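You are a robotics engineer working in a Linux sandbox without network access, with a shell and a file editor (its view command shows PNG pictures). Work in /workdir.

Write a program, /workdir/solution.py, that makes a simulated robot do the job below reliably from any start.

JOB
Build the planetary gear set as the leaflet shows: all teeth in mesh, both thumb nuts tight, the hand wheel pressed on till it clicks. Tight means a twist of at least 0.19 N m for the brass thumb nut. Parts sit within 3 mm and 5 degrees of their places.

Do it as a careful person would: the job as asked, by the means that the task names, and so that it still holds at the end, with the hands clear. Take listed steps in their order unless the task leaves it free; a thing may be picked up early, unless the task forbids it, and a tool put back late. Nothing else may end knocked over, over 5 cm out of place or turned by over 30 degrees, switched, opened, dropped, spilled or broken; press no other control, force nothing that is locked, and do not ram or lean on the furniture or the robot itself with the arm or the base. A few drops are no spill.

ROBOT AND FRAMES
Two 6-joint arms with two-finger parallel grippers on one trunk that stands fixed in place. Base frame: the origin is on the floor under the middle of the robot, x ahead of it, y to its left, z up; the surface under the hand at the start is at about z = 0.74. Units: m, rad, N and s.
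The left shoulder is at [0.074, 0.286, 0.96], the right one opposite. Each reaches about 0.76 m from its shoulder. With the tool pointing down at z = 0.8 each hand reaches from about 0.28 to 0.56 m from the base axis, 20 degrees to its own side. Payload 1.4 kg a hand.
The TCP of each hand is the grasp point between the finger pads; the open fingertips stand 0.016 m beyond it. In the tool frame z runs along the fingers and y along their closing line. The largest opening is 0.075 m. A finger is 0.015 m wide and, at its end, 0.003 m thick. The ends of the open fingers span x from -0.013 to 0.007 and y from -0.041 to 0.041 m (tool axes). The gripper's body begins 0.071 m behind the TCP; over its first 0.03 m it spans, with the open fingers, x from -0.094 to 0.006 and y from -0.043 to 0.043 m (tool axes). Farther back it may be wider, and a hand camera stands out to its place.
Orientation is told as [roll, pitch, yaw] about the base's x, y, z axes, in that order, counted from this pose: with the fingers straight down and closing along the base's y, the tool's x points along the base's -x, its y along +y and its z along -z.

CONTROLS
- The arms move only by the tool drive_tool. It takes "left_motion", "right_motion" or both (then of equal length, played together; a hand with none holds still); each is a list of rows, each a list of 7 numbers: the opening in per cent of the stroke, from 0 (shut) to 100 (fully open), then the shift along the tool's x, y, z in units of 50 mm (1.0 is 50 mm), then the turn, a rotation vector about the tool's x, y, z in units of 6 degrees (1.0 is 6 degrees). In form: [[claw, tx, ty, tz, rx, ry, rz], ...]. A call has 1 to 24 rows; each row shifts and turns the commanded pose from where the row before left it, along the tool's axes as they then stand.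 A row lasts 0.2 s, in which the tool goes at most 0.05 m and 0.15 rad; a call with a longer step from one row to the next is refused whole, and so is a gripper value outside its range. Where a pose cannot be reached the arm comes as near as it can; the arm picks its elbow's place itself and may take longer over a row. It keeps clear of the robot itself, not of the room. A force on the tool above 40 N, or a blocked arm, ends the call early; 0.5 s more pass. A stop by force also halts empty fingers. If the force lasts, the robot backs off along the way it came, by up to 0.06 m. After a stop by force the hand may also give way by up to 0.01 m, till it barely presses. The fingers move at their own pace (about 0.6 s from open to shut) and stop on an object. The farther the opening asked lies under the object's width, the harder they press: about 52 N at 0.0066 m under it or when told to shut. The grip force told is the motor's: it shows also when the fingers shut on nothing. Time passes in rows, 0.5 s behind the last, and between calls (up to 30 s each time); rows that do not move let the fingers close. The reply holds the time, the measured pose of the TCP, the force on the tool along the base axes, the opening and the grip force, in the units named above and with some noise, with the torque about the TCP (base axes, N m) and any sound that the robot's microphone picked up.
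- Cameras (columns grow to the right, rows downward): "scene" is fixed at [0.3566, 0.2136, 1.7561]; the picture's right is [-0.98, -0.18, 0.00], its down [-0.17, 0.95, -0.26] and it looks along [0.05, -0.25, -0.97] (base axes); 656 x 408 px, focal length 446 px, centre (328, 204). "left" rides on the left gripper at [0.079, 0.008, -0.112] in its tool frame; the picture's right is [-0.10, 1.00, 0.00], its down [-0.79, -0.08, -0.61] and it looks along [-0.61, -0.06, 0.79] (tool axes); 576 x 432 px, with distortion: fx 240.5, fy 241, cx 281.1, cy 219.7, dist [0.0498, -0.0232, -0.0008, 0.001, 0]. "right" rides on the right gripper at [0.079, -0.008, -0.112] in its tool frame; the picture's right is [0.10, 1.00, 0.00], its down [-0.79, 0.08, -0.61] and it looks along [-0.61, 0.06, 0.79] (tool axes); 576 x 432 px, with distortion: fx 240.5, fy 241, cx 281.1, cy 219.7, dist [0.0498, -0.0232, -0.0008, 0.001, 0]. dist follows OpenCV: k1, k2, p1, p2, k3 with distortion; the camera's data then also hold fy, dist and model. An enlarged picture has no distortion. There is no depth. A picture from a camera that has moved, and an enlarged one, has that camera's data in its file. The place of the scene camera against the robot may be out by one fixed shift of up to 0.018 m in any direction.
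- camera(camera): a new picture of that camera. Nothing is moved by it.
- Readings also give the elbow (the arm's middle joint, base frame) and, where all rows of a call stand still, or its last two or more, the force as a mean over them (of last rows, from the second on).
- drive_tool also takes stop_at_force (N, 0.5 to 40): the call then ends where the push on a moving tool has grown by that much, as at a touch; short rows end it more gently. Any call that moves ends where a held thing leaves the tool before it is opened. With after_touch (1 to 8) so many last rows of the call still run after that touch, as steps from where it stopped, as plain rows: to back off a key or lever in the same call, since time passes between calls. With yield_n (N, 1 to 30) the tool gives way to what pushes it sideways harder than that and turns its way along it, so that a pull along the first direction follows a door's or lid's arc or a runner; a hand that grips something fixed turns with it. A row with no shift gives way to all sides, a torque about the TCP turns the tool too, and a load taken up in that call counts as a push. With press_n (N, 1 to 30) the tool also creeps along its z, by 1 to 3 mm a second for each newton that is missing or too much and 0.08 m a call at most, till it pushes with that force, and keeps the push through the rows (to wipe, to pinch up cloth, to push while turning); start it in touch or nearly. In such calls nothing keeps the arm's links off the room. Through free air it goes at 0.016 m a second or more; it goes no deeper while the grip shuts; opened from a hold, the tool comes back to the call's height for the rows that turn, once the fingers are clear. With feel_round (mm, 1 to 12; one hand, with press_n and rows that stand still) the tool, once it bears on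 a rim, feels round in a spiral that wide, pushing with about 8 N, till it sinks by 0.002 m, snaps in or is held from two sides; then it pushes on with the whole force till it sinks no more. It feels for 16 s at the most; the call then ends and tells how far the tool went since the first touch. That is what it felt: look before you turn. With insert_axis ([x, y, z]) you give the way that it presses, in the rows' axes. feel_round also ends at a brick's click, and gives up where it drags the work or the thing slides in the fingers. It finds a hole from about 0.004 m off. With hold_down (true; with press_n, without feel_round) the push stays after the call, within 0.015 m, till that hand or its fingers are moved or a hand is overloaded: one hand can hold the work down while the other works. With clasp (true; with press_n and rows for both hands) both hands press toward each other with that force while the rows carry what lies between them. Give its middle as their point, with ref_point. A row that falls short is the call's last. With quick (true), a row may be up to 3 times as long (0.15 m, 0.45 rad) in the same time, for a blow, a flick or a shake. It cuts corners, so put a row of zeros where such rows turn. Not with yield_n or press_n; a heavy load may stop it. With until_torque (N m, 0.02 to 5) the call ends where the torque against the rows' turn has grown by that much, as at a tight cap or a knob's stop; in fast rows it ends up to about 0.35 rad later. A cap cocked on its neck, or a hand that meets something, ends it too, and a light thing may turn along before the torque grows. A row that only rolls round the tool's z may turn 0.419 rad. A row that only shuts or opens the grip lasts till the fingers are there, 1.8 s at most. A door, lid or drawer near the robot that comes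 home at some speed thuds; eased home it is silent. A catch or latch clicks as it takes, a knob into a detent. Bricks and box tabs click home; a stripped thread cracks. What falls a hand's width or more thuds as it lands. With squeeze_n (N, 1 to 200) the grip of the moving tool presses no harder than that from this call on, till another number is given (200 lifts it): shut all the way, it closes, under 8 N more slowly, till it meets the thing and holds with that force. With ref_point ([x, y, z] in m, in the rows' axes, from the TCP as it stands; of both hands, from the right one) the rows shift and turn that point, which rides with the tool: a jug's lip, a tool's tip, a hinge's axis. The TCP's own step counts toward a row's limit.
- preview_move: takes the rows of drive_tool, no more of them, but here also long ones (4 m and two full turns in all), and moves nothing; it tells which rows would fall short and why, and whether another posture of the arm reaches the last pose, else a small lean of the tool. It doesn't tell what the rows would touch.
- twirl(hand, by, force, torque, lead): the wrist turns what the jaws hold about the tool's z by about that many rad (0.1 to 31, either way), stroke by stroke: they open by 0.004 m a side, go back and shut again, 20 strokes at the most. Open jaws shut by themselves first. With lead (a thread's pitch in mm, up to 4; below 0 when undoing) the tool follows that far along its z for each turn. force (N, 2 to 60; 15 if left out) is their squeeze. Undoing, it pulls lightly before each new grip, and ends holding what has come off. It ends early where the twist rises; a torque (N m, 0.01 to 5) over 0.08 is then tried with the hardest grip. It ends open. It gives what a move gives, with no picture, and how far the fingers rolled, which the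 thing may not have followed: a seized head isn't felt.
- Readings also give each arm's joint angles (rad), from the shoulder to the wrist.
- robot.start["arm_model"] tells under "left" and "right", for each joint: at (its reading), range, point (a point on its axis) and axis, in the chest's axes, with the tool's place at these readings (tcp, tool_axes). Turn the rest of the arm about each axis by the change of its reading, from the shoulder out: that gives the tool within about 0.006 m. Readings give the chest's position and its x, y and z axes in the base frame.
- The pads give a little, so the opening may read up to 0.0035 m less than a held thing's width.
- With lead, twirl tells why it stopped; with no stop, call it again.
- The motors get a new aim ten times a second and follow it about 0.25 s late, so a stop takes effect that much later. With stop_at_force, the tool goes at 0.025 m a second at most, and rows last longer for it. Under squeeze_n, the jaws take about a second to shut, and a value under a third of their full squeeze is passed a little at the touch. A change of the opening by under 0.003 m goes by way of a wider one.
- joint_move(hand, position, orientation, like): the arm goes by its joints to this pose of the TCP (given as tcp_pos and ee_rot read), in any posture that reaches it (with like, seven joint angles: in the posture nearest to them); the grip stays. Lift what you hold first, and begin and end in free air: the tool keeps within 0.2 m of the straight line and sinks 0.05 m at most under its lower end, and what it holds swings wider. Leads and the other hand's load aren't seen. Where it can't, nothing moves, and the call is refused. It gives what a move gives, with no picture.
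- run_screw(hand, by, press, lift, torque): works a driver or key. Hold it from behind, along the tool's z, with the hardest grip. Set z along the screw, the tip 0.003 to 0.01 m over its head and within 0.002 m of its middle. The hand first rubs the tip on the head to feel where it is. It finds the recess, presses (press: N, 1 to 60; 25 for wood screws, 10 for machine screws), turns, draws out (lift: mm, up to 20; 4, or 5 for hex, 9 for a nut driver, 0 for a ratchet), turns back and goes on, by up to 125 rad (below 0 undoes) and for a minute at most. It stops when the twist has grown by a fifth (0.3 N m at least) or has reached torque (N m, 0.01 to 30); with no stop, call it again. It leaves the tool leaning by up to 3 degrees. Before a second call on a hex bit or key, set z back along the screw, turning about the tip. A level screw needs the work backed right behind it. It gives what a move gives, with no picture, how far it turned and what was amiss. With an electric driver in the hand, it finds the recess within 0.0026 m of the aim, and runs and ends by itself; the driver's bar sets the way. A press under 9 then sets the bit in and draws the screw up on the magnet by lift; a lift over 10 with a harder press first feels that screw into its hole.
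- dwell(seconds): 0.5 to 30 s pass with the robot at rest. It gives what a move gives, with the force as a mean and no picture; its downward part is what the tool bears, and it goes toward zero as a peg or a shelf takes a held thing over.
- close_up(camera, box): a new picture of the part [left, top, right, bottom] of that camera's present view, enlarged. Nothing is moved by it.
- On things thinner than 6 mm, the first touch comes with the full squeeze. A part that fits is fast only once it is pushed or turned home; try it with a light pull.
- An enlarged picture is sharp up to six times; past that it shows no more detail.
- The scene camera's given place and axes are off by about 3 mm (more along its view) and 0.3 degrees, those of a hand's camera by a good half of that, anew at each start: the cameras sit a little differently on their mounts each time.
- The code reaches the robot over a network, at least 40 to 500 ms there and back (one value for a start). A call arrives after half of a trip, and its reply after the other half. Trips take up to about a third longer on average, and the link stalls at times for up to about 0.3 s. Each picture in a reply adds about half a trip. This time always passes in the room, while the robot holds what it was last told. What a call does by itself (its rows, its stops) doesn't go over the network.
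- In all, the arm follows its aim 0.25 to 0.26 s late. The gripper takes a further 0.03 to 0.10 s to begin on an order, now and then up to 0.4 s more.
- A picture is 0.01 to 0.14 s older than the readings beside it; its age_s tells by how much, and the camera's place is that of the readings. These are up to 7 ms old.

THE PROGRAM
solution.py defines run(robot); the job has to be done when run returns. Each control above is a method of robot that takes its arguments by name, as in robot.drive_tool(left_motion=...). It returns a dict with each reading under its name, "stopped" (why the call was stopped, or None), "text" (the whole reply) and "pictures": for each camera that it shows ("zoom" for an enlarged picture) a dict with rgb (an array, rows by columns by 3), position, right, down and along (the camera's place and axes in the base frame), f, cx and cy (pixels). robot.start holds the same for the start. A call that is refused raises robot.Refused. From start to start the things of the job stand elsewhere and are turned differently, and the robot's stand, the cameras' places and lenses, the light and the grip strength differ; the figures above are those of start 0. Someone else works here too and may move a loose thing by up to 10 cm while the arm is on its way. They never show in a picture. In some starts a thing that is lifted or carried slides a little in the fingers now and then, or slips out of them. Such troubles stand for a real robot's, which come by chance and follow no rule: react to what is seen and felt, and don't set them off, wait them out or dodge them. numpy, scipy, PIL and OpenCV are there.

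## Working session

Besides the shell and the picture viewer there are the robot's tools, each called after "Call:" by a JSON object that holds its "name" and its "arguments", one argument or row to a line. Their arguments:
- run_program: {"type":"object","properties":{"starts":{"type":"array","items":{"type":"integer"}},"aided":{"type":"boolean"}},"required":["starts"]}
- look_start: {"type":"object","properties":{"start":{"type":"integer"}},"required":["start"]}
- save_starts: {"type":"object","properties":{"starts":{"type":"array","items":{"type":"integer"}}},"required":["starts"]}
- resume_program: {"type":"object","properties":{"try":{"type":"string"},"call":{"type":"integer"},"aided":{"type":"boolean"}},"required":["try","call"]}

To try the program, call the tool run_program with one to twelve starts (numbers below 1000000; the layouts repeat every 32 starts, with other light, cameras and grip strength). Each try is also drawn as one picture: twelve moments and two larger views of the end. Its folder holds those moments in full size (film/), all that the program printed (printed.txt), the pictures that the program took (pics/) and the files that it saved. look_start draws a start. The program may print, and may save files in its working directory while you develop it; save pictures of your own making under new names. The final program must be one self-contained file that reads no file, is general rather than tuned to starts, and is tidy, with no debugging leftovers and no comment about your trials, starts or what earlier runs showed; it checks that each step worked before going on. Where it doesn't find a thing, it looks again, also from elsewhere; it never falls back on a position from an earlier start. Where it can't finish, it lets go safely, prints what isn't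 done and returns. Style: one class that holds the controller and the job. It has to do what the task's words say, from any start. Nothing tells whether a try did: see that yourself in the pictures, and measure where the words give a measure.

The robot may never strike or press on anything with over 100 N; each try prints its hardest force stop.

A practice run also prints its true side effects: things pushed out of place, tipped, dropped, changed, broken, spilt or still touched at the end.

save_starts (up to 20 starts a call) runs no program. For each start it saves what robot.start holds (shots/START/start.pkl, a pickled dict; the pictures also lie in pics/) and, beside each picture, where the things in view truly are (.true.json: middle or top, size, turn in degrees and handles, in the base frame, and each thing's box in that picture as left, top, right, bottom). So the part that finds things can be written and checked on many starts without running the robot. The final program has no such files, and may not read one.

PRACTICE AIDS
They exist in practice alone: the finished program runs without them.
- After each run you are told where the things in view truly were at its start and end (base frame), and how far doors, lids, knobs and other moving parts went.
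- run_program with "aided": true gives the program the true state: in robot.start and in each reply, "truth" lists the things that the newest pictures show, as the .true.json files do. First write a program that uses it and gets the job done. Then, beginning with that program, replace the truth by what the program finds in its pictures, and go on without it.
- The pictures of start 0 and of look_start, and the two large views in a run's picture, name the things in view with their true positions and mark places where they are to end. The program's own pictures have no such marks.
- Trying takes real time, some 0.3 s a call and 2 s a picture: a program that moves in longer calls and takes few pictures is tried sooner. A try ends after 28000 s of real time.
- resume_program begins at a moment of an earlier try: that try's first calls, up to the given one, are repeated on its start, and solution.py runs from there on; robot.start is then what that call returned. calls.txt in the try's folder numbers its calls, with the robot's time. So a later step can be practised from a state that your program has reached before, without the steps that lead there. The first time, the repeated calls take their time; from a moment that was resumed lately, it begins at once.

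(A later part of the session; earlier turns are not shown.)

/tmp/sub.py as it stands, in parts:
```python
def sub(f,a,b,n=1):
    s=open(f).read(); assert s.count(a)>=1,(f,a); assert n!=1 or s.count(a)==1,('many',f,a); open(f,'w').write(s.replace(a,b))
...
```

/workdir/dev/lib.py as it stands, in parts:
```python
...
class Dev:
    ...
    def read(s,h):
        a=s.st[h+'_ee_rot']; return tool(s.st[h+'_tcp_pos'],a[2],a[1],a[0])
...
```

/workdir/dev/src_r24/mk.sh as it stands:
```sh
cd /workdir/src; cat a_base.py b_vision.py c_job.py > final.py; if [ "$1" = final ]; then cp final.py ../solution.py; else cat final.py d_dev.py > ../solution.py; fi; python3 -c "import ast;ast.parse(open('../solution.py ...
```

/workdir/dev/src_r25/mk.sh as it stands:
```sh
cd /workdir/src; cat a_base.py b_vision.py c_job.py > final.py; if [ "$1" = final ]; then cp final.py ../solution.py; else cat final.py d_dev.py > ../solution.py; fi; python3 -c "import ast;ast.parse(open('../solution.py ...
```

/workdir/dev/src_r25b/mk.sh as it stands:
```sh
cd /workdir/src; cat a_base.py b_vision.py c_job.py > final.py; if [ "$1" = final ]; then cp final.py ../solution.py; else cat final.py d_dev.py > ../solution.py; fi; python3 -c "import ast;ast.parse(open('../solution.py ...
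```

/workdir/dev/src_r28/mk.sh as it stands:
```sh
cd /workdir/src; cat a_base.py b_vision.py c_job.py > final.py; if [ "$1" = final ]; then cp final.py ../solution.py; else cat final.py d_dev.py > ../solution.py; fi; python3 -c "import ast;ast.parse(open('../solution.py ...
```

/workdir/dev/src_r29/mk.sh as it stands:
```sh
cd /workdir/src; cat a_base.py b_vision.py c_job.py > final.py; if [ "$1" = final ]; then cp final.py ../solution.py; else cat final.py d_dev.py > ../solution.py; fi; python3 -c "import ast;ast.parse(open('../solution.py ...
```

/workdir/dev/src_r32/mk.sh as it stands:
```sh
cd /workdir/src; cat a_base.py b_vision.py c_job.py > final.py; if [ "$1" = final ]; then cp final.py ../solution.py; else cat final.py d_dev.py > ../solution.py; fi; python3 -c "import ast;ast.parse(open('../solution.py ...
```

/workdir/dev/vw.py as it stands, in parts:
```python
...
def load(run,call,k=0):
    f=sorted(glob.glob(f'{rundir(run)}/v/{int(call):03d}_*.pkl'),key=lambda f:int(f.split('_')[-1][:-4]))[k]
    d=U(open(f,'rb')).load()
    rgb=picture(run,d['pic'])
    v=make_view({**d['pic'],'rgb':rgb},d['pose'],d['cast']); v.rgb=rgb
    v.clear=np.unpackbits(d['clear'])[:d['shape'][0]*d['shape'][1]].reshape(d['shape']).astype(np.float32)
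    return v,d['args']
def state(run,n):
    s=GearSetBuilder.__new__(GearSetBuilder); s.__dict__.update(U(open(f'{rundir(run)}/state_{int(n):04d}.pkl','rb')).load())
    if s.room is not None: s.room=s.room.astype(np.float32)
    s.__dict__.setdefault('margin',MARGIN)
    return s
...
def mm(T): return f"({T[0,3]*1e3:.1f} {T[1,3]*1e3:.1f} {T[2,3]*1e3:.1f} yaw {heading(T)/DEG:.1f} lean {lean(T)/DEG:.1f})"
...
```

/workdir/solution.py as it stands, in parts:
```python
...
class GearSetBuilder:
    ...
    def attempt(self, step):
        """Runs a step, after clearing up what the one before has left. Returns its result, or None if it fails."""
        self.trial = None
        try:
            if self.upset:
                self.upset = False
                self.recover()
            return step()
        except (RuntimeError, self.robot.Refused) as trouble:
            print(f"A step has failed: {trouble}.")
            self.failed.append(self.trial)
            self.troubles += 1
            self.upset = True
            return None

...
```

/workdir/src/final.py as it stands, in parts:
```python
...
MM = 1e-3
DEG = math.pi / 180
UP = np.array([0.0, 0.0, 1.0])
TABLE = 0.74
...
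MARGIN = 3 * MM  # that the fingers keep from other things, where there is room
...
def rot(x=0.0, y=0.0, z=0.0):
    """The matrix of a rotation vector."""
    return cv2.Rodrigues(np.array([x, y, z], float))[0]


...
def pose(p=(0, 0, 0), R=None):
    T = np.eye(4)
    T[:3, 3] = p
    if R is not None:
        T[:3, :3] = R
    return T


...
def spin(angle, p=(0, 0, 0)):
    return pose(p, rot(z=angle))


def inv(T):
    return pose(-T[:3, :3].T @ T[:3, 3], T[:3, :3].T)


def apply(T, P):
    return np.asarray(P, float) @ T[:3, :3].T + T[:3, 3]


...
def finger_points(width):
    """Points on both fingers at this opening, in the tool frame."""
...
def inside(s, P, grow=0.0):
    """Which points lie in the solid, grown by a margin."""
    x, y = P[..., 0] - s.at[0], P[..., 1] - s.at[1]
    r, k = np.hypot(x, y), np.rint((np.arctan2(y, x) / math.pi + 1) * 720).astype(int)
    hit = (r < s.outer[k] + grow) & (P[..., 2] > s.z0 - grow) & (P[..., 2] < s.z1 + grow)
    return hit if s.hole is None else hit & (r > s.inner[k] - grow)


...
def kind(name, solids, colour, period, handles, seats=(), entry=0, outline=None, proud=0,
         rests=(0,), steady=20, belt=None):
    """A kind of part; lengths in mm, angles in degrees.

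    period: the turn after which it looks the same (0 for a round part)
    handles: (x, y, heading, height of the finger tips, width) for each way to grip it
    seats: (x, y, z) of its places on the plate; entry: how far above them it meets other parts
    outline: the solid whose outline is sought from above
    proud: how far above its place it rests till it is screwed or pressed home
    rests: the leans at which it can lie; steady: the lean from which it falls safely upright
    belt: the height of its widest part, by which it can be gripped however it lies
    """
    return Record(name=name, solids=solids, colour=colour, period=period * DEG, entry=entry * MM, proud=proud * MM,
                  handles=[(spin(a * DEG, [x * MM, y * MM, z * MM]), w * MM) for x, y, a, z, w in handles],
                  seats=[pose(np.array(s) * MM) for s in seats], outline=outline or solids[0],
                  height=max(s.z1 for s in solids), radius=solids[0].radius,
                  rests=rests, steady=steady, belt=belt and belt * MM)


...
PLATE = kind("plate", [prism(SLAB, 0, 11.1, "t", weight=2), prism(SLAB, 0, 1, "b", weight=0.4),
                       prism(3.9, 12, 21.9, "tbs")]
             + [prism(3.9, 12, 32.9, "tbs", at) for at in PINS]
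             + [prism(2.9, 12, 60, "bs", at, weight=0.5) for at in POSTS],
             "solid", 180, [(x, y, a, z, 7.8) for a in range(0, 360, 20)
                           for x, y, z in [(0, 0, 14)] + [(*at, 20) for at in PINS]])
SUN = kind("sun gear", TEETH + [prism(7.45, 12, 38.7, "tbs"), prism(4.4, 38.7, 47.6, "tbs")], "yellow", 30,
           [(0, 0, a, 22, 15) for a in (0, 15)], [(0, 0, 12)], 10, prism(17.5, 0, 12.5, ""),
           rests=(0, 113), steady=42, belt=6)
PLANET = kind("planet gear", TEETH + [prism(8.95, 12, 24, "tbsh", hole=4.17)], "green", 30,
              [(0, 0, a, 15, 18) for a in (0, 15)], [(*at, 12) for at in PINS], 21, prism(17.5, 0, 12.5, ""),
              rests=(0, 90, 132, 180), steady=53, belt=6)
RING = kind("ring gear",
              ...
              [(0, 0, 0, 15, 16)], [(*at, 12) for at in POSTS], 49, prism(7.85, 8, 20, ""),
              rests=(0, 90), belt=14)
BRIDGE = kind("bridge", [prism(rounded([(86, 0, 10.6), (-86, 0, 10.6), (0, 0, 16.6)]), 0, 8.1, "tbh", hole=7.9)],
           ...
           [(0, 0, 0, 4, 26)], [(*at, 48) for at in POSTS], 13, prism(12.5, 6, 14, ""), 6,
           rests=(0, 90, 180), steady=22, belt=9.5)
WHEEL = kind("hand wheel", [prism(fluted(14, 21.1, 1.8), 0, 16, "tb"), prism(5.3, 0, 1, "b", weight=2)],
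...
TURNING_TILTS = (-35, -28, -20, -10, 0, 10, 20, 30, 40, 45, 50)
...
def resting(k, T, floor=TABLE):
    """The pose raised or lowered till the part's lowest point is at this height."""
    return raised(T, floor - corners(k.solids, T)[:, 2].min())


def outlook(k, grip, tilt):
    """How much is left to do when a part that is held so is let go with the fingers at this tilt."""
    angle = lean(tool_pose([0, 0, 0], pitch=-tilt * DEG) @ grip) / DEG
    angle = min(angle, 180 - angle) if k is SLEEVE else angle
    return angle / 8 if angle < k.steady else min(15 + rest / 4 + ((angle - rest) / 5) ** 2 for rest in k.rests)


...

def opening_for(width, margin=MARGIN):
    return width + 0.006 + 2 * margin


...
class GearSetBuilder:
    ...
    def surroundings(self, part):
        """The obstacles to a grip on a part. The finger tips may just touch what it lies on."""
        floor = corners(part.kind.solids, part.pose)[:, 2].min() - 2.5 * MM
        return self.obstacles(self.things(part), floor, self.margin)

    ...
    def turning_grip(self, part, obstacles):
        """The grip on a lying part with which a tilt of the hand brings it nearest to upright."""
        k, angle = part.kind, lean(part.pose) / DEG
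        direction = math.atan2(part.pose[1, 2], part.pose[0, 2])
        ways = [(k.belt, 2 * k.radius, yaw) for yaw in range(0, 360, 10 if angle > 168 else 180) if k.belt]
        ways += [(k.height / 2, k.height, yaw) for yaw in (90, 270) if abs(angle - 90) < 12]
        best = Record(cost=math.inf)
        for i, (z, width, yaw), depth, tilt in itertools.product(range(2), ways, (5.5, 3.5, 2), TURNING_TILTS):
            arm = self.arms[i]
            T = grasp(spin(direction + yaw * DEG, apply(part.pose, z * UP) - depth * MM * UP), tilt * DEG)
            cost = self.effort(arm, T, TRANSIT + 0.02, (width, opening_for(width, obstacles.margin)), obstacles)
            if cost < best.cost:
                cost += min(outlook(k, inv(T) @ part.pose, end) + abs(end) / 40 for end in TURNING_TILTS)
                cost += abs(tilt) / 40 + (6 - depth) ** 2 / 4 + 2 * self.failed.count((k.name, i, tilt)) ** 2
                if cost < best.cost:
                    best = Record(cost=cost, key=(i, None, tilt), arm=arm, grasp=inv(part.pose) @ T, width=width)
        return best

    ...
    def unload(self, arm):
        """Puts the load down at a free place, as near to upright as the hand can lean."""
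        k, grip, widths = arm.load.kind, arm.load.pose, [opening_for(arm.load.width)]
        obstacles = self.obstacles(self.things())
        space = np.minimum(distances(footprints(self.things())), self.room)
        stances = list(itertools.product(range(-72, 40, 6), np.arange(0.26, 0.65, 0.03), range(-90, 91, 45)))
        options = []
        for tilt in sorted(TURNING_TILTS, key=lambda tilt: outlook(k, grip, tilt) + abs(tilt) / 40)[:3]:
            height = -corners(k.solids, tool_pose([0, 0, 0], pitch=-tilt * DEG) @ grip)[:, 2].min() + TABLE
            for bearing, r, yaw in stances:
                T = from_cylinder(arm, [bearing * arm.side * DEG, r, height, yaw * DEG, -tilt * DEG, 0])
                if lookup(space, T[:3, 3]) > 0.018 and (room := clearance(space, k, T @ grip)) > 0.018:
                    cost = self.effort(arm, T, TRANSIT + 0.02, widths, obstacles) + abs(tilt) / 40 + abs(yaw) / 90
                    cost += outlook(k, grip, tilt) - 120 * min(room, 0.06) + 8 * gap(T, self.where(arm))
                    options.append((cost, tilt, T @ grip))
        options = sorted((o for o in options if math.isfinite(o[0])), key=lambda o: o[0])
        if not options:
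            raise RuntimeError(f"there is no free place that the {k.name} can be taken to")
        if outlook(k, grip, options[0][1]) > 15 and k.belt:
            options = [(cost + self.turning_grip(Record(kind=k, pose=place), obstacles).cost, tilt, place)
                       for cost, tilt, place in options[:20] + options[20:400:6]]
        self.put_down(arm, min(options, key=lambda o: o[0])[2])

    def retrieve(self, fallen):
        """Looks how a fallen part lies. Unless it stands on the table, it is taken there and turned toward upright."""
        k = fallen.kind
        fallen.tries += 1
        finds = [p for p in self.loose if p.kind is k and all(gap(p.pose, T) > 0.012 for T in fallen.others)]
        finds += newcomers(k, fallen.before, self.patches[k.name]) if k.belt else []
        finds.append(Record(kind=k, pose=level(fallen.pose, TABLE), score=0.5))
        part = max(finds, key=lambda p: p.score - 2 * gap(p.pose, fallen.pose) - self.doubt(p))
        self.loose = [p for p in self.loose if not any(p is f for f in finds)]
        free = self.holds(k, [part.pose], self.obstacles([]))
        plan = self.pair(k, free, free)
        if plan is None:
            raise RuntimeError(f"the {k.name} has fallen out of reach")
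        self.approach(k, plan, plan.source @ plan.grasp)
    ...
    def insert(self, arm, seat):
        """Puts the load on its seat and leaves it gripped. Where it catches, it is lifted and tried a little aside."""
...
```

```bash
cd /workdir; for s in 20 52 84 116 148; do echo == $s; sed -n '/^FAR/,$p' runs/036_start$s/log.txt | grep -E "FAR|thumb nut [01]|settle|take|!!|put_down|descend" | cut -c1-170; done
```

```text
== 20
FAR thumb nut (706.2 -38.3 740.0 yaw 0.0 lean 0.0) {(1, 0, 53): 8.7, (1, 0, 56): 14.6}
   [75] thumb nut 0.98/240 d [ 0.9 -0.5 -2.4] r [-0.2  0.3 -6.8] at (707.1 -38.8 737.6 yaw -6.8 lean 0.3) TRUE [0.8 5.8 2.4] tilt 0
   [78] thumb nut 0.95/249 d [ 0.3  1.2 -0.4] r [-0.1  0.2  0.1] at (707.4 -37.6 737.2 yaw 13.3 lean 0.2) TRUE [0.6 4.6 2.8] tilt 0
   [78] FALLEN thumb nut 0.98/255 at (707.1 -37.7 737.3 yaw 13.0 lean 0.3) low 737.2 TRUE [0.9 4.7 2.7] tilt 0
[78-79] settle err [-0.7 -0.7 -2.1] 0.4 lead [ 2.5  1.1 -3.1] cpu 0.0
[79-81] descend err [ 1.   0.3 -0.3] 0.4 lead [-0.5 -0.3 -4.9] cpu 0.0
[81-82] settle err [ 0.4  0.2 -0.4] 0.4 lead [-0.9 -0.5 -4.5] cpu 0.0
   [85] thumb nut 0.89/169 d [ 0.7  0.6 -0.1] r [ 0.3  0.1 -4.3] at (704.1 -39.8 747.8 yaw 8.9 lean 1.4) TRUE [-0.2  4.8  1.2] tilt 1
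[75-85] take thumb nut lean 0 (1, 0, 53) cost 19.6 w 24.4 cpu 2.7
   [87] thumb nut 0.94/177 d [ 0.1  0.  -0.2] r [ 0.  -0.  -7.1] at (458.7 -102.7 814.3 yaw 12.6 lean 1.1) TRUE [ 2.2  5.6 -0.3] tilt 1
[88-91] descend err [1.6 0.6 2.2] 0.3 lead [ 1.1 -0.  -0.4] cpu 0.0
[85-94] put_down (460.0 -100.0 740.0 yaw 20.0 lean 0.0) tool [  5.8 -53.1  -0.6] r 447 cpu 0.2
== 52
FAR thumb nut (707.8 -39.8 740.0 yaw 0.0 lean 0.0) {(1, 0, 53): 8.2, (1, 0, 56): 14.1}
   [77] thumb nut 0.99/242 d [ 0.2  0.1 -2.1] r [-0.   0.2 -7.1] at (707.9 -39.7 737.9 yaw -7.1 lean 0.2) TRUE [0.1 6.7 2.1] tilt 0
   [80] thumb nut 0.96/250 d [-0.7  2.6 -0.5] r [-0.1  0.2  0.1] at (707.3 -37.1 737.4 yaw 13.0 lean 0.2) TRUE [0.7 4.1 2.6] tilt 0
   [80] FALLEN thumb nut 0.96/249 at (707.1 -37.2 737.4 yaw 12.8 lean 0.2) low 737.4 TRUE [0.9 4.1 2.6] tilt 0
[80-81] settle err [-0.   0.9 -0.5] 0.4 lead [-0.9 -1.3 -3.6] cpu 0.0
[81-83] descend err [ 0.5 -0.6  0.3] 0.3 lead [-0.7 -0.8 -3.4] cpu 0.0
[83-84] settle err [-0.3  0.5  0.7] 0.3 lead [-0.3 -1.3 -4.1] cpu 0.0
   [87] thumb nut 0.96/179 d [0.8 0.4 0.2] r [ 0.2  0.1 -0.1] at (703.4 -38.3 744.0 yaw 12.8 lean 1.7) TRUE [-0.6  5.2  1. ] tilt 1
[77-87] take thumb nut lean 0 (1, 0, 53) cost 18.3 w 24.4 cpu 3.3
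   [89] thumb nut 0.94/178 d [0.4 0.1 0.4] r [ 0.1 -0.1 -3.6] at (457.3 -100.9 810.0 yaw 16.4 lean 0.7) TRUE [1.7 4.9 0. ] tilt 1
[90-93] descend err [1.4 0.1 1.4] 0.3 lead [ 1.7 -0.2  1.1] cpu 0.0
[87-96] put_down (460.0 -100.0 740.0 yaw 20.0 lean 0.0) tool [ -2.6 -53.3  -0. ] r 447 cpu 0.2
== 84
FAR thumb nut (710.8 -35.2 740.0 yaw 0.0 lean 0.0) {(1, 0, 53): 9.1, (1, 0, 56): 15.1}
   [75] thumb nut 0.96/236 d [ 1.3  0.1 -2.2] r [-0.1  0.3 -7. ] at (712.1 -35.2 737.8 yaw -7.0 lean 0.3) TRUE [-4.1  2.2  2.2] tilt 0
   [78] thumb nut 0.93/243 d [-0.2  2.3 -0.5] r [-0.   0.2  0.2] at (711.9 -32.9 737.3 yaw 13.2 lean 0.2) TRUE [-3.9 -0.1  2.7] tilt 0
   [78] FALLEN thumb nut 0.95/244 at (711.7 -32.9 737.3 yaw -6.4 lean 0.3) low 737.3 TRUE [-3.7 -0.1  2.7] tilt 0
[78-79] settle err [-0.4 -0.1 -3.4] 0.3 lead [ 0.4 -1.6 -3.7] cpu 0.0
[79-81] descend err [0.4 0.3 0.2] 0.2 lead [-1.4 -1.4 -4.4] cpu 0.0
[81-82] settle err [ 0.6 -0.   1.3] 0.3 lead [-2.  -1.3 -5.8] cpu 0.0
   [85] thumb nut 0.95/183 d [0.6 0.3 0.1] r [ 0.7  0.1 -1.5] at (711.0 -33.1 750.6 yaw 11.8 lean 1.4) TRUE [-5.1  0.1  1.4] tilt 1
[75-85] take thumb nut lean 0 (1, 0, 53) cost 19.8 w 24.6 cpu 3.3
   [87] thumb nut 0.93/182 d [0.3 0.5 0.4] r [ 0.1 -0.3  1.5] at (418.0 199.9 807.8 yaw 61.5 lean 1.0) TRUE [-3.1  1.  -0.8] tilt 1
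[88-91] descend err [0.5 1.1 1.4] 0.6 lead [ 1.  -0.2  0.2] cpu 0.0
[85-94] put_down (420.0 200.0 740.0 yaw 60.0 lean 0.0) tool [  6.9 -52.2  -1. ] r 616 cpu 0.2
== 116
FAR thumb nut (716.0 -38.3 740.0 yaw 0.0 lean 0.0) {(1, 0, 53): 8.6, (1, 0, 56): 14.1}
   [75] thumb nut 1.00/244 d [-1.   1.7 -2. ] r [-0.   0.2 12.7] at (715.0 -36.5 738.0 yaw 12.7 lean 0.2) TRUE [-7.1  3.5  2. ] tilt 0
   [78] thumb nut 0.95/250 d [0.2 2.  0. ] r [-0.   0.1  0.2] at (715.2 -34.5 738.0 yaw 12.9 lean 0.1) TRUE [-7.2  1.5  2. ] tilt 0
[78-79] settle err [-1.2  0.8 -0.4] 0.0 lead [-0.5  0.2 -1.7] cpu 0.0
[79-81] descend err [0.8 1.1 1.3] 0.2 lead [-1.1 -1.  -3.3] cpu 0.0
[81-84] settle err [1.2 1.  3.1] 0.3 lead [-1.  -1.4 -2.1] cpu 0.0
   [87] thumb nut 0.96/187 d [-0.6 -0.6 -0.4] r [-0.4  0.5  0.2] at (710.8 -36.4 746.6 yaw 13.1 lean 1.9) TRUE [-8.   2.3  1.4] tilt 2
[75-87] take thumb nut lean 0 (1, 0, 53) cost 18.5 w 24.6 cpu 0.3
   [89] thumb nut 0.97/192 d [ 0.1 -0.5  0.1] r [ 0.  -0.2 -0.2] at (418.4 196.9 808.1 yaw 59.4 lean 1.1) TRUE [-6.5  1.  -0.1] tilt 1
[90-93] descend err [0.1 0.3 2.2] 0.6 lead [1.8 1.5 1.3] cpu 0.0
[87-96] put_down (420.0 200.0 740.0 yaw 60.0 lean 0.0) tool [  4.7 -52.6   0.9] r 616 cpu 0.2
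== 148
FAR thumb nut (704.8 -31.5 740.0 yaw 0.0 lean 0.0) {(1, 0, 53): 9.1, (1, 0, 56): 15.1}
   [76] thumb nut 0.97/238 d [ 0.9 -2.3 -2.5] r [-0.1  0.3 -6.7] at (705.7 -33.8 737.5 yaw -6.7 lean 0.3) TRUE [2.3 0.8 2.5] tilt 0
   [79] thumb nut 0.96/249 d [ 0.1  2.5 -0.6] r [-0.1  0.1  0.1] at (705.8 -31.3 737.0 yaw 13.4 lean 0.1) TRUE [ 2.2 -1.7  3. ] tilt 0
   [79] FALLEN thumb nut 0.97/251 at (705.6 -31.4 737.0 yaw 13.4 lean 0.2) low 737.0 TRUE [ 2.4 -1.6  3. ] tilt 0
[79-80] settle err [-0.4 -0.7 -1.3] 0.2 lead [-0.4  0.7 -2.2] cpu 0.0
[80-82] descend err [0.3 0.3 1. ] 0.3 lead [-1.1 -0.1 -4.8] cpu 0.0
[82-84] settle err [-0.2  0.4 -1.2] 0.2 lead [-0.7  0.1 -0.2] cpu 0.0
   [87] thumb nut 0.95/175 d [0.9 0.2 0.7] r [0.4 0.1 0.8] at (702.5 -33.4 746.7 yaw 14.1 lean 1.3) TRUE [ 1.3 -0.6  1.3] tilt 1
[76-87] take thumb nut lean 0 (1, 0, 53) cost 20.2 w 24.3 cpu 3.3
   [89] thumb nut 0.95/175 d [-0.3 -0.1  0.2] r [ 0.1 -0.2  0.5] at (398.3 197.5 808.2 yaw 60.3 lean 1.1) TRUE [ 3.6  0.4 -0.2] tilt 1
[90-93] descend err [-0.5  0.5  1.6] 0.5 lead [1.5 2.3 0.4] cpu 0.0
[87-96] put_down (400.0 200.0 740.0 yaw 60.0 lean 0.0) tool [  3.5 -51.8  -0.7] r 605 cpu 0.2
```

```bash
cd /workdir; cp -r src dev/src_r36; grep -E "FALLEN|STATE|failed|DROP" runs/032_start194/log.txt | sed -n 1,24p | cut -c1-170; grep -E "FALLEN|STATE|failed|DROP" runs/032_start175/log.txt | sed -n '/DROP spacer/,$p' | head -24| cut -c1-170; cat dev/show.py
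```

```text
DROPS AT {0, 9, 10}
STATE 0 t 0.0 00:20:01
STATE 69 t 138.8 00:23:42
STATE 94 t 170.7 00:24:19
STATE 119 t 206.9 00:25:01
STATE 140 t 244.0 00:25:48
DROP sun gear row 8 (403.2 -1.7 817.1 yaw -73.5 lean 0.5) from plate 2
A step has failed: the left hand has lost its hold.
STATE 159 t 275.6 00:26:23
   [172] FALLEN sun gear 0.77/174 at (406.5 -65.0 777.1 yaw -120.8 lean 115.5) low 753.0 TRUE [ 3.4 -2.3 -0.8] tilt 115
A step has failed: the sun gear cannot be gripped as it has fallen.
STATE 172 t 298.1 00:26:51
   [183] FALLEN sun gear 0.80/180 at (406.7 -64.7 777.0 yaw -120.7 lean 115.4) low 752.9 TRUE [ 3.2 -2.6 -0.8] tilt 115
A step has failed: the sun gear cannot be gripped as it has fallen.
STATE 183 t 325.2 00:27:28
   [194] FALLEN sun gear 0.82/182 at (406.9 -65.0 776.8 yaw -120.6 lean 115.2) low 753.0 TRUE [ 3.1 -2.4 -0.7] tilt 115
A step has failed: the sun gear cannot be gripped as it has fallen.
STATE 194 t 352.9 00:28:02
   [205] FALLEN sun gear 0.78/182 at (407.6 -64.1 775.9 yaw -179.3 lean 115.2) low 751.7 TRUE [ 2.2 -2.9  0.2] tilt 115
A step has failed: the sun gear cannot be gripped as it has fallen.
STATE 205 t 379.8 00:28:38
   [216] FALLEN sun gear 0.80/257 at (407.7 -63.5 777.5 yaw -128.5 lean 113.9) low 754.4 TRUE [ 2.  -3.8 -1.8] tilt 115
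A step has failed: the sun gear cannot be gripped as it has fallen.
STATE 216 t 407.1 00:29:13
DROP spacer sleeve row 7 (338.9 164.8 814.5 yaw -20.2 lean 0.2) from plate 87
A step has failed: the left hand has lost its hold.
STATE 415 t 662.5 00:35:54
   [426] FALLEN spacer sleeve 0.33/63 at (357.3 165.8 798.2 yaw -26.8 lean 42.9) low 793.0 TRUE [ 29.  -16.  -42.4] tilt 114
A step has failed: the spacer sleeve is not where it fell.
STATE 426 t 678.0 00:36:11
   [436] FALLEN spacer sleeve 0.31/47 at (485.0 89.0 761.3 yaw 1.0 lean 32.5) low 757.0 TRUE [-107.6   52.6   -6.9] tilt 114
A step has failed: the spacer sleeve is not where it fell.
STATE 436 t 695.9 00:36:32
   [445] FALLEN spacer sleeve 0.26/42 at (419.6 204.1 768.1 yaw 118.1 lean 116.6) low 748.6 TRUE [-54.6 -52.3   4.2] tilt 114
A step has failed: the spacer sleeve is not where it fell.
STATE 445 t 714.5 00:36:54
   [454] FALLEN spacer sleeve 0.28/56 at (354.5 169.6 804.5 yaw -26.5 lean 42.9) low 799.2 TRUE [ 31.9 -19.4 -48.6] tilt 114
A step has failed: the spacer sleeve is not where it fell.
STATE 454 t 731.1 00:37:13
   [464] FALLEN spacer sleeve 0.42/63 at (404.3 95.8 762.8 yaw -4.7 lean 27.3) low 759.3 TRUE [-23.6  58.4  -9.1] tilt 114
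A step has failed: the spacer sleeve is not where it fell.
STATE 464 t 751.4 00:37:33
STATE 504 t 805.1 00:38:55
STATE 508 t 811.6 00:39:03
A step has failed: the spacer sleeve cannot be gripped as it lies.
STATE 511 t 811.6 00:39:08
A step has failed: the spacer sleeve cannot be gripped as it lies.
STATE 514 t 811.6 00:39:14
"""show.py COLS SCALE run:start/call[.k] ..."""
import sys; sys.path.insert(0,'/workdir/dev')
from vw import *
cols,scale=int(sys.argv[1]),float(sys.argv[2]); ims=[]; labs=[]
for a in sys.argv[3:]:
    run,_,c=a.partition('/'); c,_,k=c.partition('.'); v,(thing,sigma,reach,angles,others,r)=load(run,c,int(k or 0))
    ims.append(overlay(v,r.kind.solids,r.pose,scale,others)); labs.append(f'{a} {r.share:.2f}/{r.count}')
mont(ims,'/workdir/pics/m.png',cols,1.0,labs)
```

```bash
cd /workdir; python3 dev/show.py 2 1.1 32:194/172 32:194/216 32:175/426 32:175/454
```

```text
(no output)
```

View /workdir/pics/m.png

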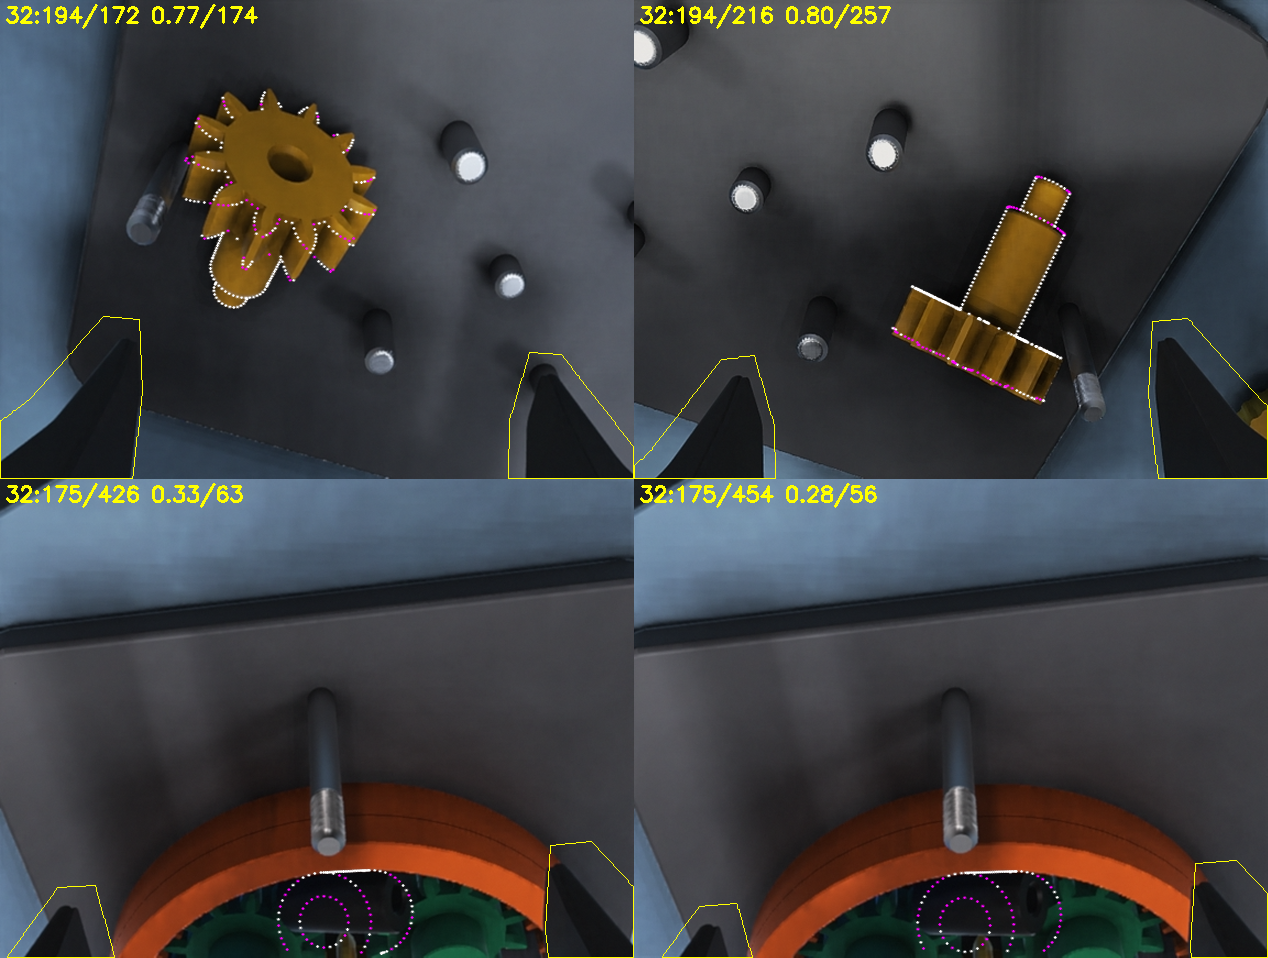

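```bash
cd /workdir; grep -n "belt" src/*.py | grep -v final.py | cut -c1-170; cat > /tmp/e.py <<'EOF'
exec(open('dev/sub.py').read())
sub(A,'rests=(0,), steady=20, belt=None):','rests=(0,), steady=20, belts=()):')
sub(A,'''    belt: the height of its widest part, by which it can be gripped however it lies
''','''    belts: (height, width) of the places where it can be gripped across its axis when it lies
''')
sub(A,'belt=belt and belt * MM)','belts=[(z * MM, w * MM) for z, w in belts])')
sub(A,'steady=42, belt=6)','steady=42, belts=[(6, 40.8), (27, 15), (33, 15)])')
sub(A,'steady=53, belt=6)','steady=53, belts=[(6, 40.8), (22, 18)])')
sub(A,'belt=14)','belts=[(14, 15.7)])')
sub(A,'belt=9.5)','belts=[(9.5, 25.6)])')
sub(A,'belt=8)','belts=[(8, 42.2)])')
sub(A,'''def opening_for(width''','''def overhangs(part, T, width):
    """Whether a part's widest solid is in the way of fingers that come down to T and close to a width."""
    P = apply(T, finger_points(width)) + np.arange(0, 0.04, 0.004)[:, None, None] * UP
    return bool(inside(part.kind.solids[0], apply(inv(part.pose), P), 3.5 * MM).any())


def opening_for(width''')
sub(C,'''        ways = [(k.belt, 2 * k.radius, yaw) for yaw in range(0, 360, 10 if angle > 168 else 180) if k.belt]
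        ways += [(k.height / 2, k.height, yaw) for yaw in (90, 270) if abs(angle - 90) < 12]
        best = Record(cost=math.inf)
        for i, (z, width, yaw), depth, tilt in itertools.product(range(2), ways, (5.5, 3.5, 2), TURNING_TILTS):
''','''        ways = [(z, width, yaw, width < k.radius) for z, width in k.belts
                for yaw in range(0, 360, 10 if angle > 168 else 180)]
        ways += [(k.height / 2, k.height, yaw, False) for yaw in (90, 270) if abs(angle - 90) < 12]
        best = Record(cost=math.inf)
        for i, (z, width, yaw, neck), depth, tilt in itertools.product(range(2), ways, (5.5, 3.5, 2), TURNING_TILTS):
''')
sub(C,'''            if cost < best.cost:
                cost += min(outlook(k, inv(T) @ part.pose, end) + abs(end) / 40 for end in TURNING_TILTS)
''','''            if cost < best.cost and not (neck and overhangs(part, T, width)):
                cost += min(outlook(k, inv(T) @ part.pose, end) + abs(end) / 40 for end in TURNING_TILTS) + 3 * neck
''')
sub(C,'> 15 and k.belt:','> 15 and k.belts:')
sub(C,'if k.belt else []','if k.belts else []')
EOF
python3 /tmp/e.py; grep -n "belt" dev/*.py | cut -c1-120 | head -5; cat > /tmp/t.py <<'EOF'
import sys; sys.path.insert(0,'/workdir/dev')
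from vw import *
import time
s=state('32:194',172); v,(thing,sigma,reach,angles,others,r)=load('32:194',172)
part=Record(kind=SUN,pose=r.pose); s.failed=[]
for m in (MARGIN,0):
    s.margin=m; t=time.time(); p=s.turning_grip(part,s.surroundings(part)); print(m,p.cost,getattr(p,'key',0),getattr(p,'width',0),time.time()-t)
    if p.cost<1e9: print(mm(p.grasp),[round(outlook(SUN,inv(p.grasp),e),1) for e in TURNING_TILTS])
# random lying gears on the plate: how often is there a grip, with and without the necks
rng=np.random.default_rng(1); s.loose=[]
for k,rest in ((SUN,113),(PLANET,90),(PLANET,132)):
    n=a=b=0; belts=k.belts
    while n<25:
        T=resting(k,s.plate.pose@spin(rng.uniform(0,6.3),[rng.uniform(-.08,.08),rng.uniform(-.055,.055),0])@pose(R=rot(y=rest*DEG)),TABLE+0.012)
        P=rng.uniform([-k.radius,-k.radius,0],[k.radius,k.radius,k.height],(3000,3)); P=apply(inv(s.plate.pose)@T,P[np.any([inside(x,P) for x in k.solids],0)])
        if np.any([inside(x,P,0.001) for x in PLATE.solids[2:]]): continue
        n+=1; part=Record(kind=k,pose=T); s.margin=0; ob=s.surroundings(part)
        k.belts=belts[:1]; a+=s.turning_grip(part,ob).cost<1e9; k.belts=belts; b+=s.turning_grip(part,ob).cost<1e9
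    print(k.name,rest,n,a,b)
EOF
python3 /tmp/t.py
```

```text
src/a_base.py:329:         rests=(0,), steady=20, belt=None):
src/a_base.py:338:    belt: the height of its widest part, by which it can be gripped however it lies
src/a_base.py:344:                  rests=rests, steady=steady, belt=belt and belt * MM)
src/a_base.py:361:           rests=(0, 113), steady=42, belt=6)
src/a_base.py:364:              rests=(0, 90, 132, 180), steady=53, belt=6)
src/a_base.py:373:              rests=(0, 90), belt=14)
src/a_base.py:380:           rests=(0, 90, 180), steady=22, belt=9.5)
src/a_base.py:383:             rests=(0, 90, 180), steady=50, belt=8)
src/c_job.py:509:        ways = [(k.belt, 2 * k.radius, yaw) for yaw in range(0, 360, 10 if angle > 168 else 180) if k.belt]
src/c_job.py:682:        if outlook(k, grip, options[0][1]) > 15 and k.belt:
src/c_job.py:692:        finds += newcomers(k, fallen.before, self.patches[k.name]) if k.belt else []
0.003 inf 0 0 0.16274237632751465
0 49.66455134567376 (1, None, 0) 0.015 0.1352252960205078
(-8.6 -4.0 28.5 yaw 25.3 lean 64.5) [99.4, 80.4, 63.4, 49.5, 43.5, 45.5, 55.6, 73.6, 99.6, 115.6, 133.6]
sun gear 113 25 25 25
planet gear 90 25 25 25
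planet gear 132 25 22 22
```

```bash
cd /workdir; sed -i 's/ + 3 \* neck/ + 10 * neck/' src/c_job.py; sh dev/go.sh 32:194 159 6 4 15; awk 'length>120' src/final.py
```

```text
(no output)
```

Call:
{"name": "resume_program", "arguments": {
  "try": "032_start194",
  "call": 159,
  "aided": true
}}

```text
start 194: the program ran to its end; ended at 530 s after 149 calls; force stops 0; side effects: none; picture: runs/037_start194/film.png
truly, at the start (base frame, m): gear plate middle [0.481, -0.011, 0.77], turned -91.0 degrees; sun gear middle [0.299, 0.122, 0.764], turned 55.0 degrees; planet gear middle [0.479, -0.212, 0.752], turned -94.0 degrees; planet gear middle [0.365, -0.252, 0.752], turned 92.0 degrees; planet gear middle [0.282, 0.045, 0.752], turned -58.0 degrees; planet gear middle [0.368, -0.179, 0.752], turned -105.0 degrees; ring gear middle [0.54, 0.241, 0.751], turned -40.0 degrees; spacer sleeve middle [0.388, 0.132, 0.754], turned 109.0 degrees; spacer sleeve middle [0.367, 0.087, 0.754], turned 91.0 degrees; gear bridge middle [0.648, 0.035, 0.744], turned -96.0 degrees; brass thumb nut middle [0.425, -0.248, 0.747], turned 98.0 degrees; brass thumb nut middle [0.349, -0.079, 0.747], turned -142.0 degrees; hand wheel middle [0.571, -0.216, 0.748], turned 73.0 degrees
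truly, at the end (base frame, m): gear plate middle [0.406, -0.004, 0.77], turned -74.0 degrees; sun gear middle [0.406, -0.004, 0.776], turned -104.0 degrees; planet gear middle [0.374, 0.014, 0.764], turned -59.0 degrees; planet gear middle [0.365, -0.252, 0.752], turned 92.0 degrees; planet gear middle [0.282, 0.045, 0.752], turned -58.0 degrees; planet gear middle [0.368, -0.179, 0.752], turned -105.0 degrees; ring gear middle [0.54, 0.241, 0.751], turned -40.0 degrees; spacer sleeve middle [0.388, 0.132, 0.754], turned 109.0 degrees; spacer sleeve middle [0.461, 0.156, 0.754], turned 106.0 degrees; gear bridge middle [0.648, 0.035, 0.744], turned -96.0 degrees; brass thumb nut middle [0.425, -0.248, 0.747], turned 98.0 degrees; brass thumb nut middle [0.441, -0.164, 0.747], turned -163.0 degrees; hand wheel middle [0.571, -0.216, 0.748], turned 73.0 degrees
fitted 2 troubles 1 MB 202 TIMES {'drive_tool': [100.0, 201.0, 253.0], 'joint_move': [1.0, 0.0, 1.0], 'close_up': [48.0, 47.0, 0.0]} cpu 64 wall 310 03:17:59
```

```bash
cd /workdir; grep -E "FALLEN|STATE|failed|take|put_down|insert|sits" runs/037_start194/log.txt | cut -c1-170
```

```text
STATE 159 t 275.6 03:17:59
   [172] FALLEN sun gear 0.78/177 at (406.5 -64.8 777.6 yaw -120.9 lean 115.6) low 753.5 TRUE [ 3.5 -2.5 -1.3] tilt 115
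A step has failed: the sun gear cannot be gripped as it has fallen.
STATE 172 t 298.1 03:18:23
   [183] FALLEN sun gear 0.78/173 at (406.7 -65.1 777.3 yaw -120.8 lean 115.5) low 753.2 TRUE [ 3.3 -2.2 -1.1] tilt 115
[185-194] take sun gear lean 115 (1, None, 0) cost 58.7 w 13.2 cpu 0.6
STATE 194 t 342.5 03:19:06
[194-203] put_down (283.3 -146.6 763.8 yaw -151.3 lean 115.0) tool [-45.2   0.5  -0.3] r 271 cpu 0.2
   [210] FALLEN sun gear 0.72/165 at (282.4 -147.8 764.7 yaw -156.7 lean 115.2) low 740.6 TRUE [ 2.7 -3.1 -0.6] tilt 115
[212-221] take sun gear lean 115 (1, None, -35) cost 6.1 w 38.4 cpu 0.5
STATE 221 t 403.2 03:20:28
[221-230] put_down (286.1 -162.0 749.7 yaw 59.1 lean 30.5) tool [ 43.9 -49.9   0.9] r 265 cpu 0.2
   [238] FALLEN sun gear 0.89/333 at (289.5 -146.6 740.8 yaw 1.0 lean 0.6) low 740.6 TRUE [ 2.7 -2.2 -0.6] tilt 0
STATE 238 t 433.4 03:21:10
[245-254] take sun gear lean 0 (1, 1, 10) cost 2.1 w 13.2 cpu 0.5
[254-266] insert sun gear ('sun gear', 1, 10) elbow 1.06 t 476.1 cpu 2.3
[269-271] sits sun gear True ['0.93/356', '0.93/356', '0.93/357', '0.46/357', '0.45/334'] cpu 1.0
STATE 271 t 479.7 03:22:08
[279-289] take planet gear lean 0 (1, 1, 0) cost 3.0 w 17.0 cpu 0.4
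[289-303] insert planet gear ('planet gear', 1, 0) elbow 0.84 t 525.5 cpu 1.9
[306-308] sits planet gear True ['0.93/340', '0.94/340', '0.95/340', '0.69/340', '0.39/339'] cpu 0.8
STATE 308 t 529.3
```

```bash
cd /workdir; python3 - <<'EOF'
exec(open('dev/sub.py').read())
sub(C,'except (RuntimeError, self.robot.Refused) as trouble:','except (RuntimeError, ValueError, cv2.error, self.robot.Refused) as trouble:')
EOF
sh src/mk.sh final; cp -r src dev/src_r38; md5sum solution.py; awk 'length>120' solution.py; grep -c DEV solution.py; ls runs | sed 's/.*start//' | sort -n | uniq | tr '\n' ' '
```

```text
33a8301baec16b4b7f47d8562d6d9465  solution.py
0
0 1 2 3 4 5 6 7 8 9 10 11 12 14 15 16 17 18 19 20 21 22 23 24 25 26 27 32 34 35 36 37 39 41 42 43 45 52 66 69 75 84 96 98 100 103 105 107 109 110 116 128 129 130 131 132 133 135 136 137 138 140 142 148 161 163 166 172 175 194 196 226 229 
```

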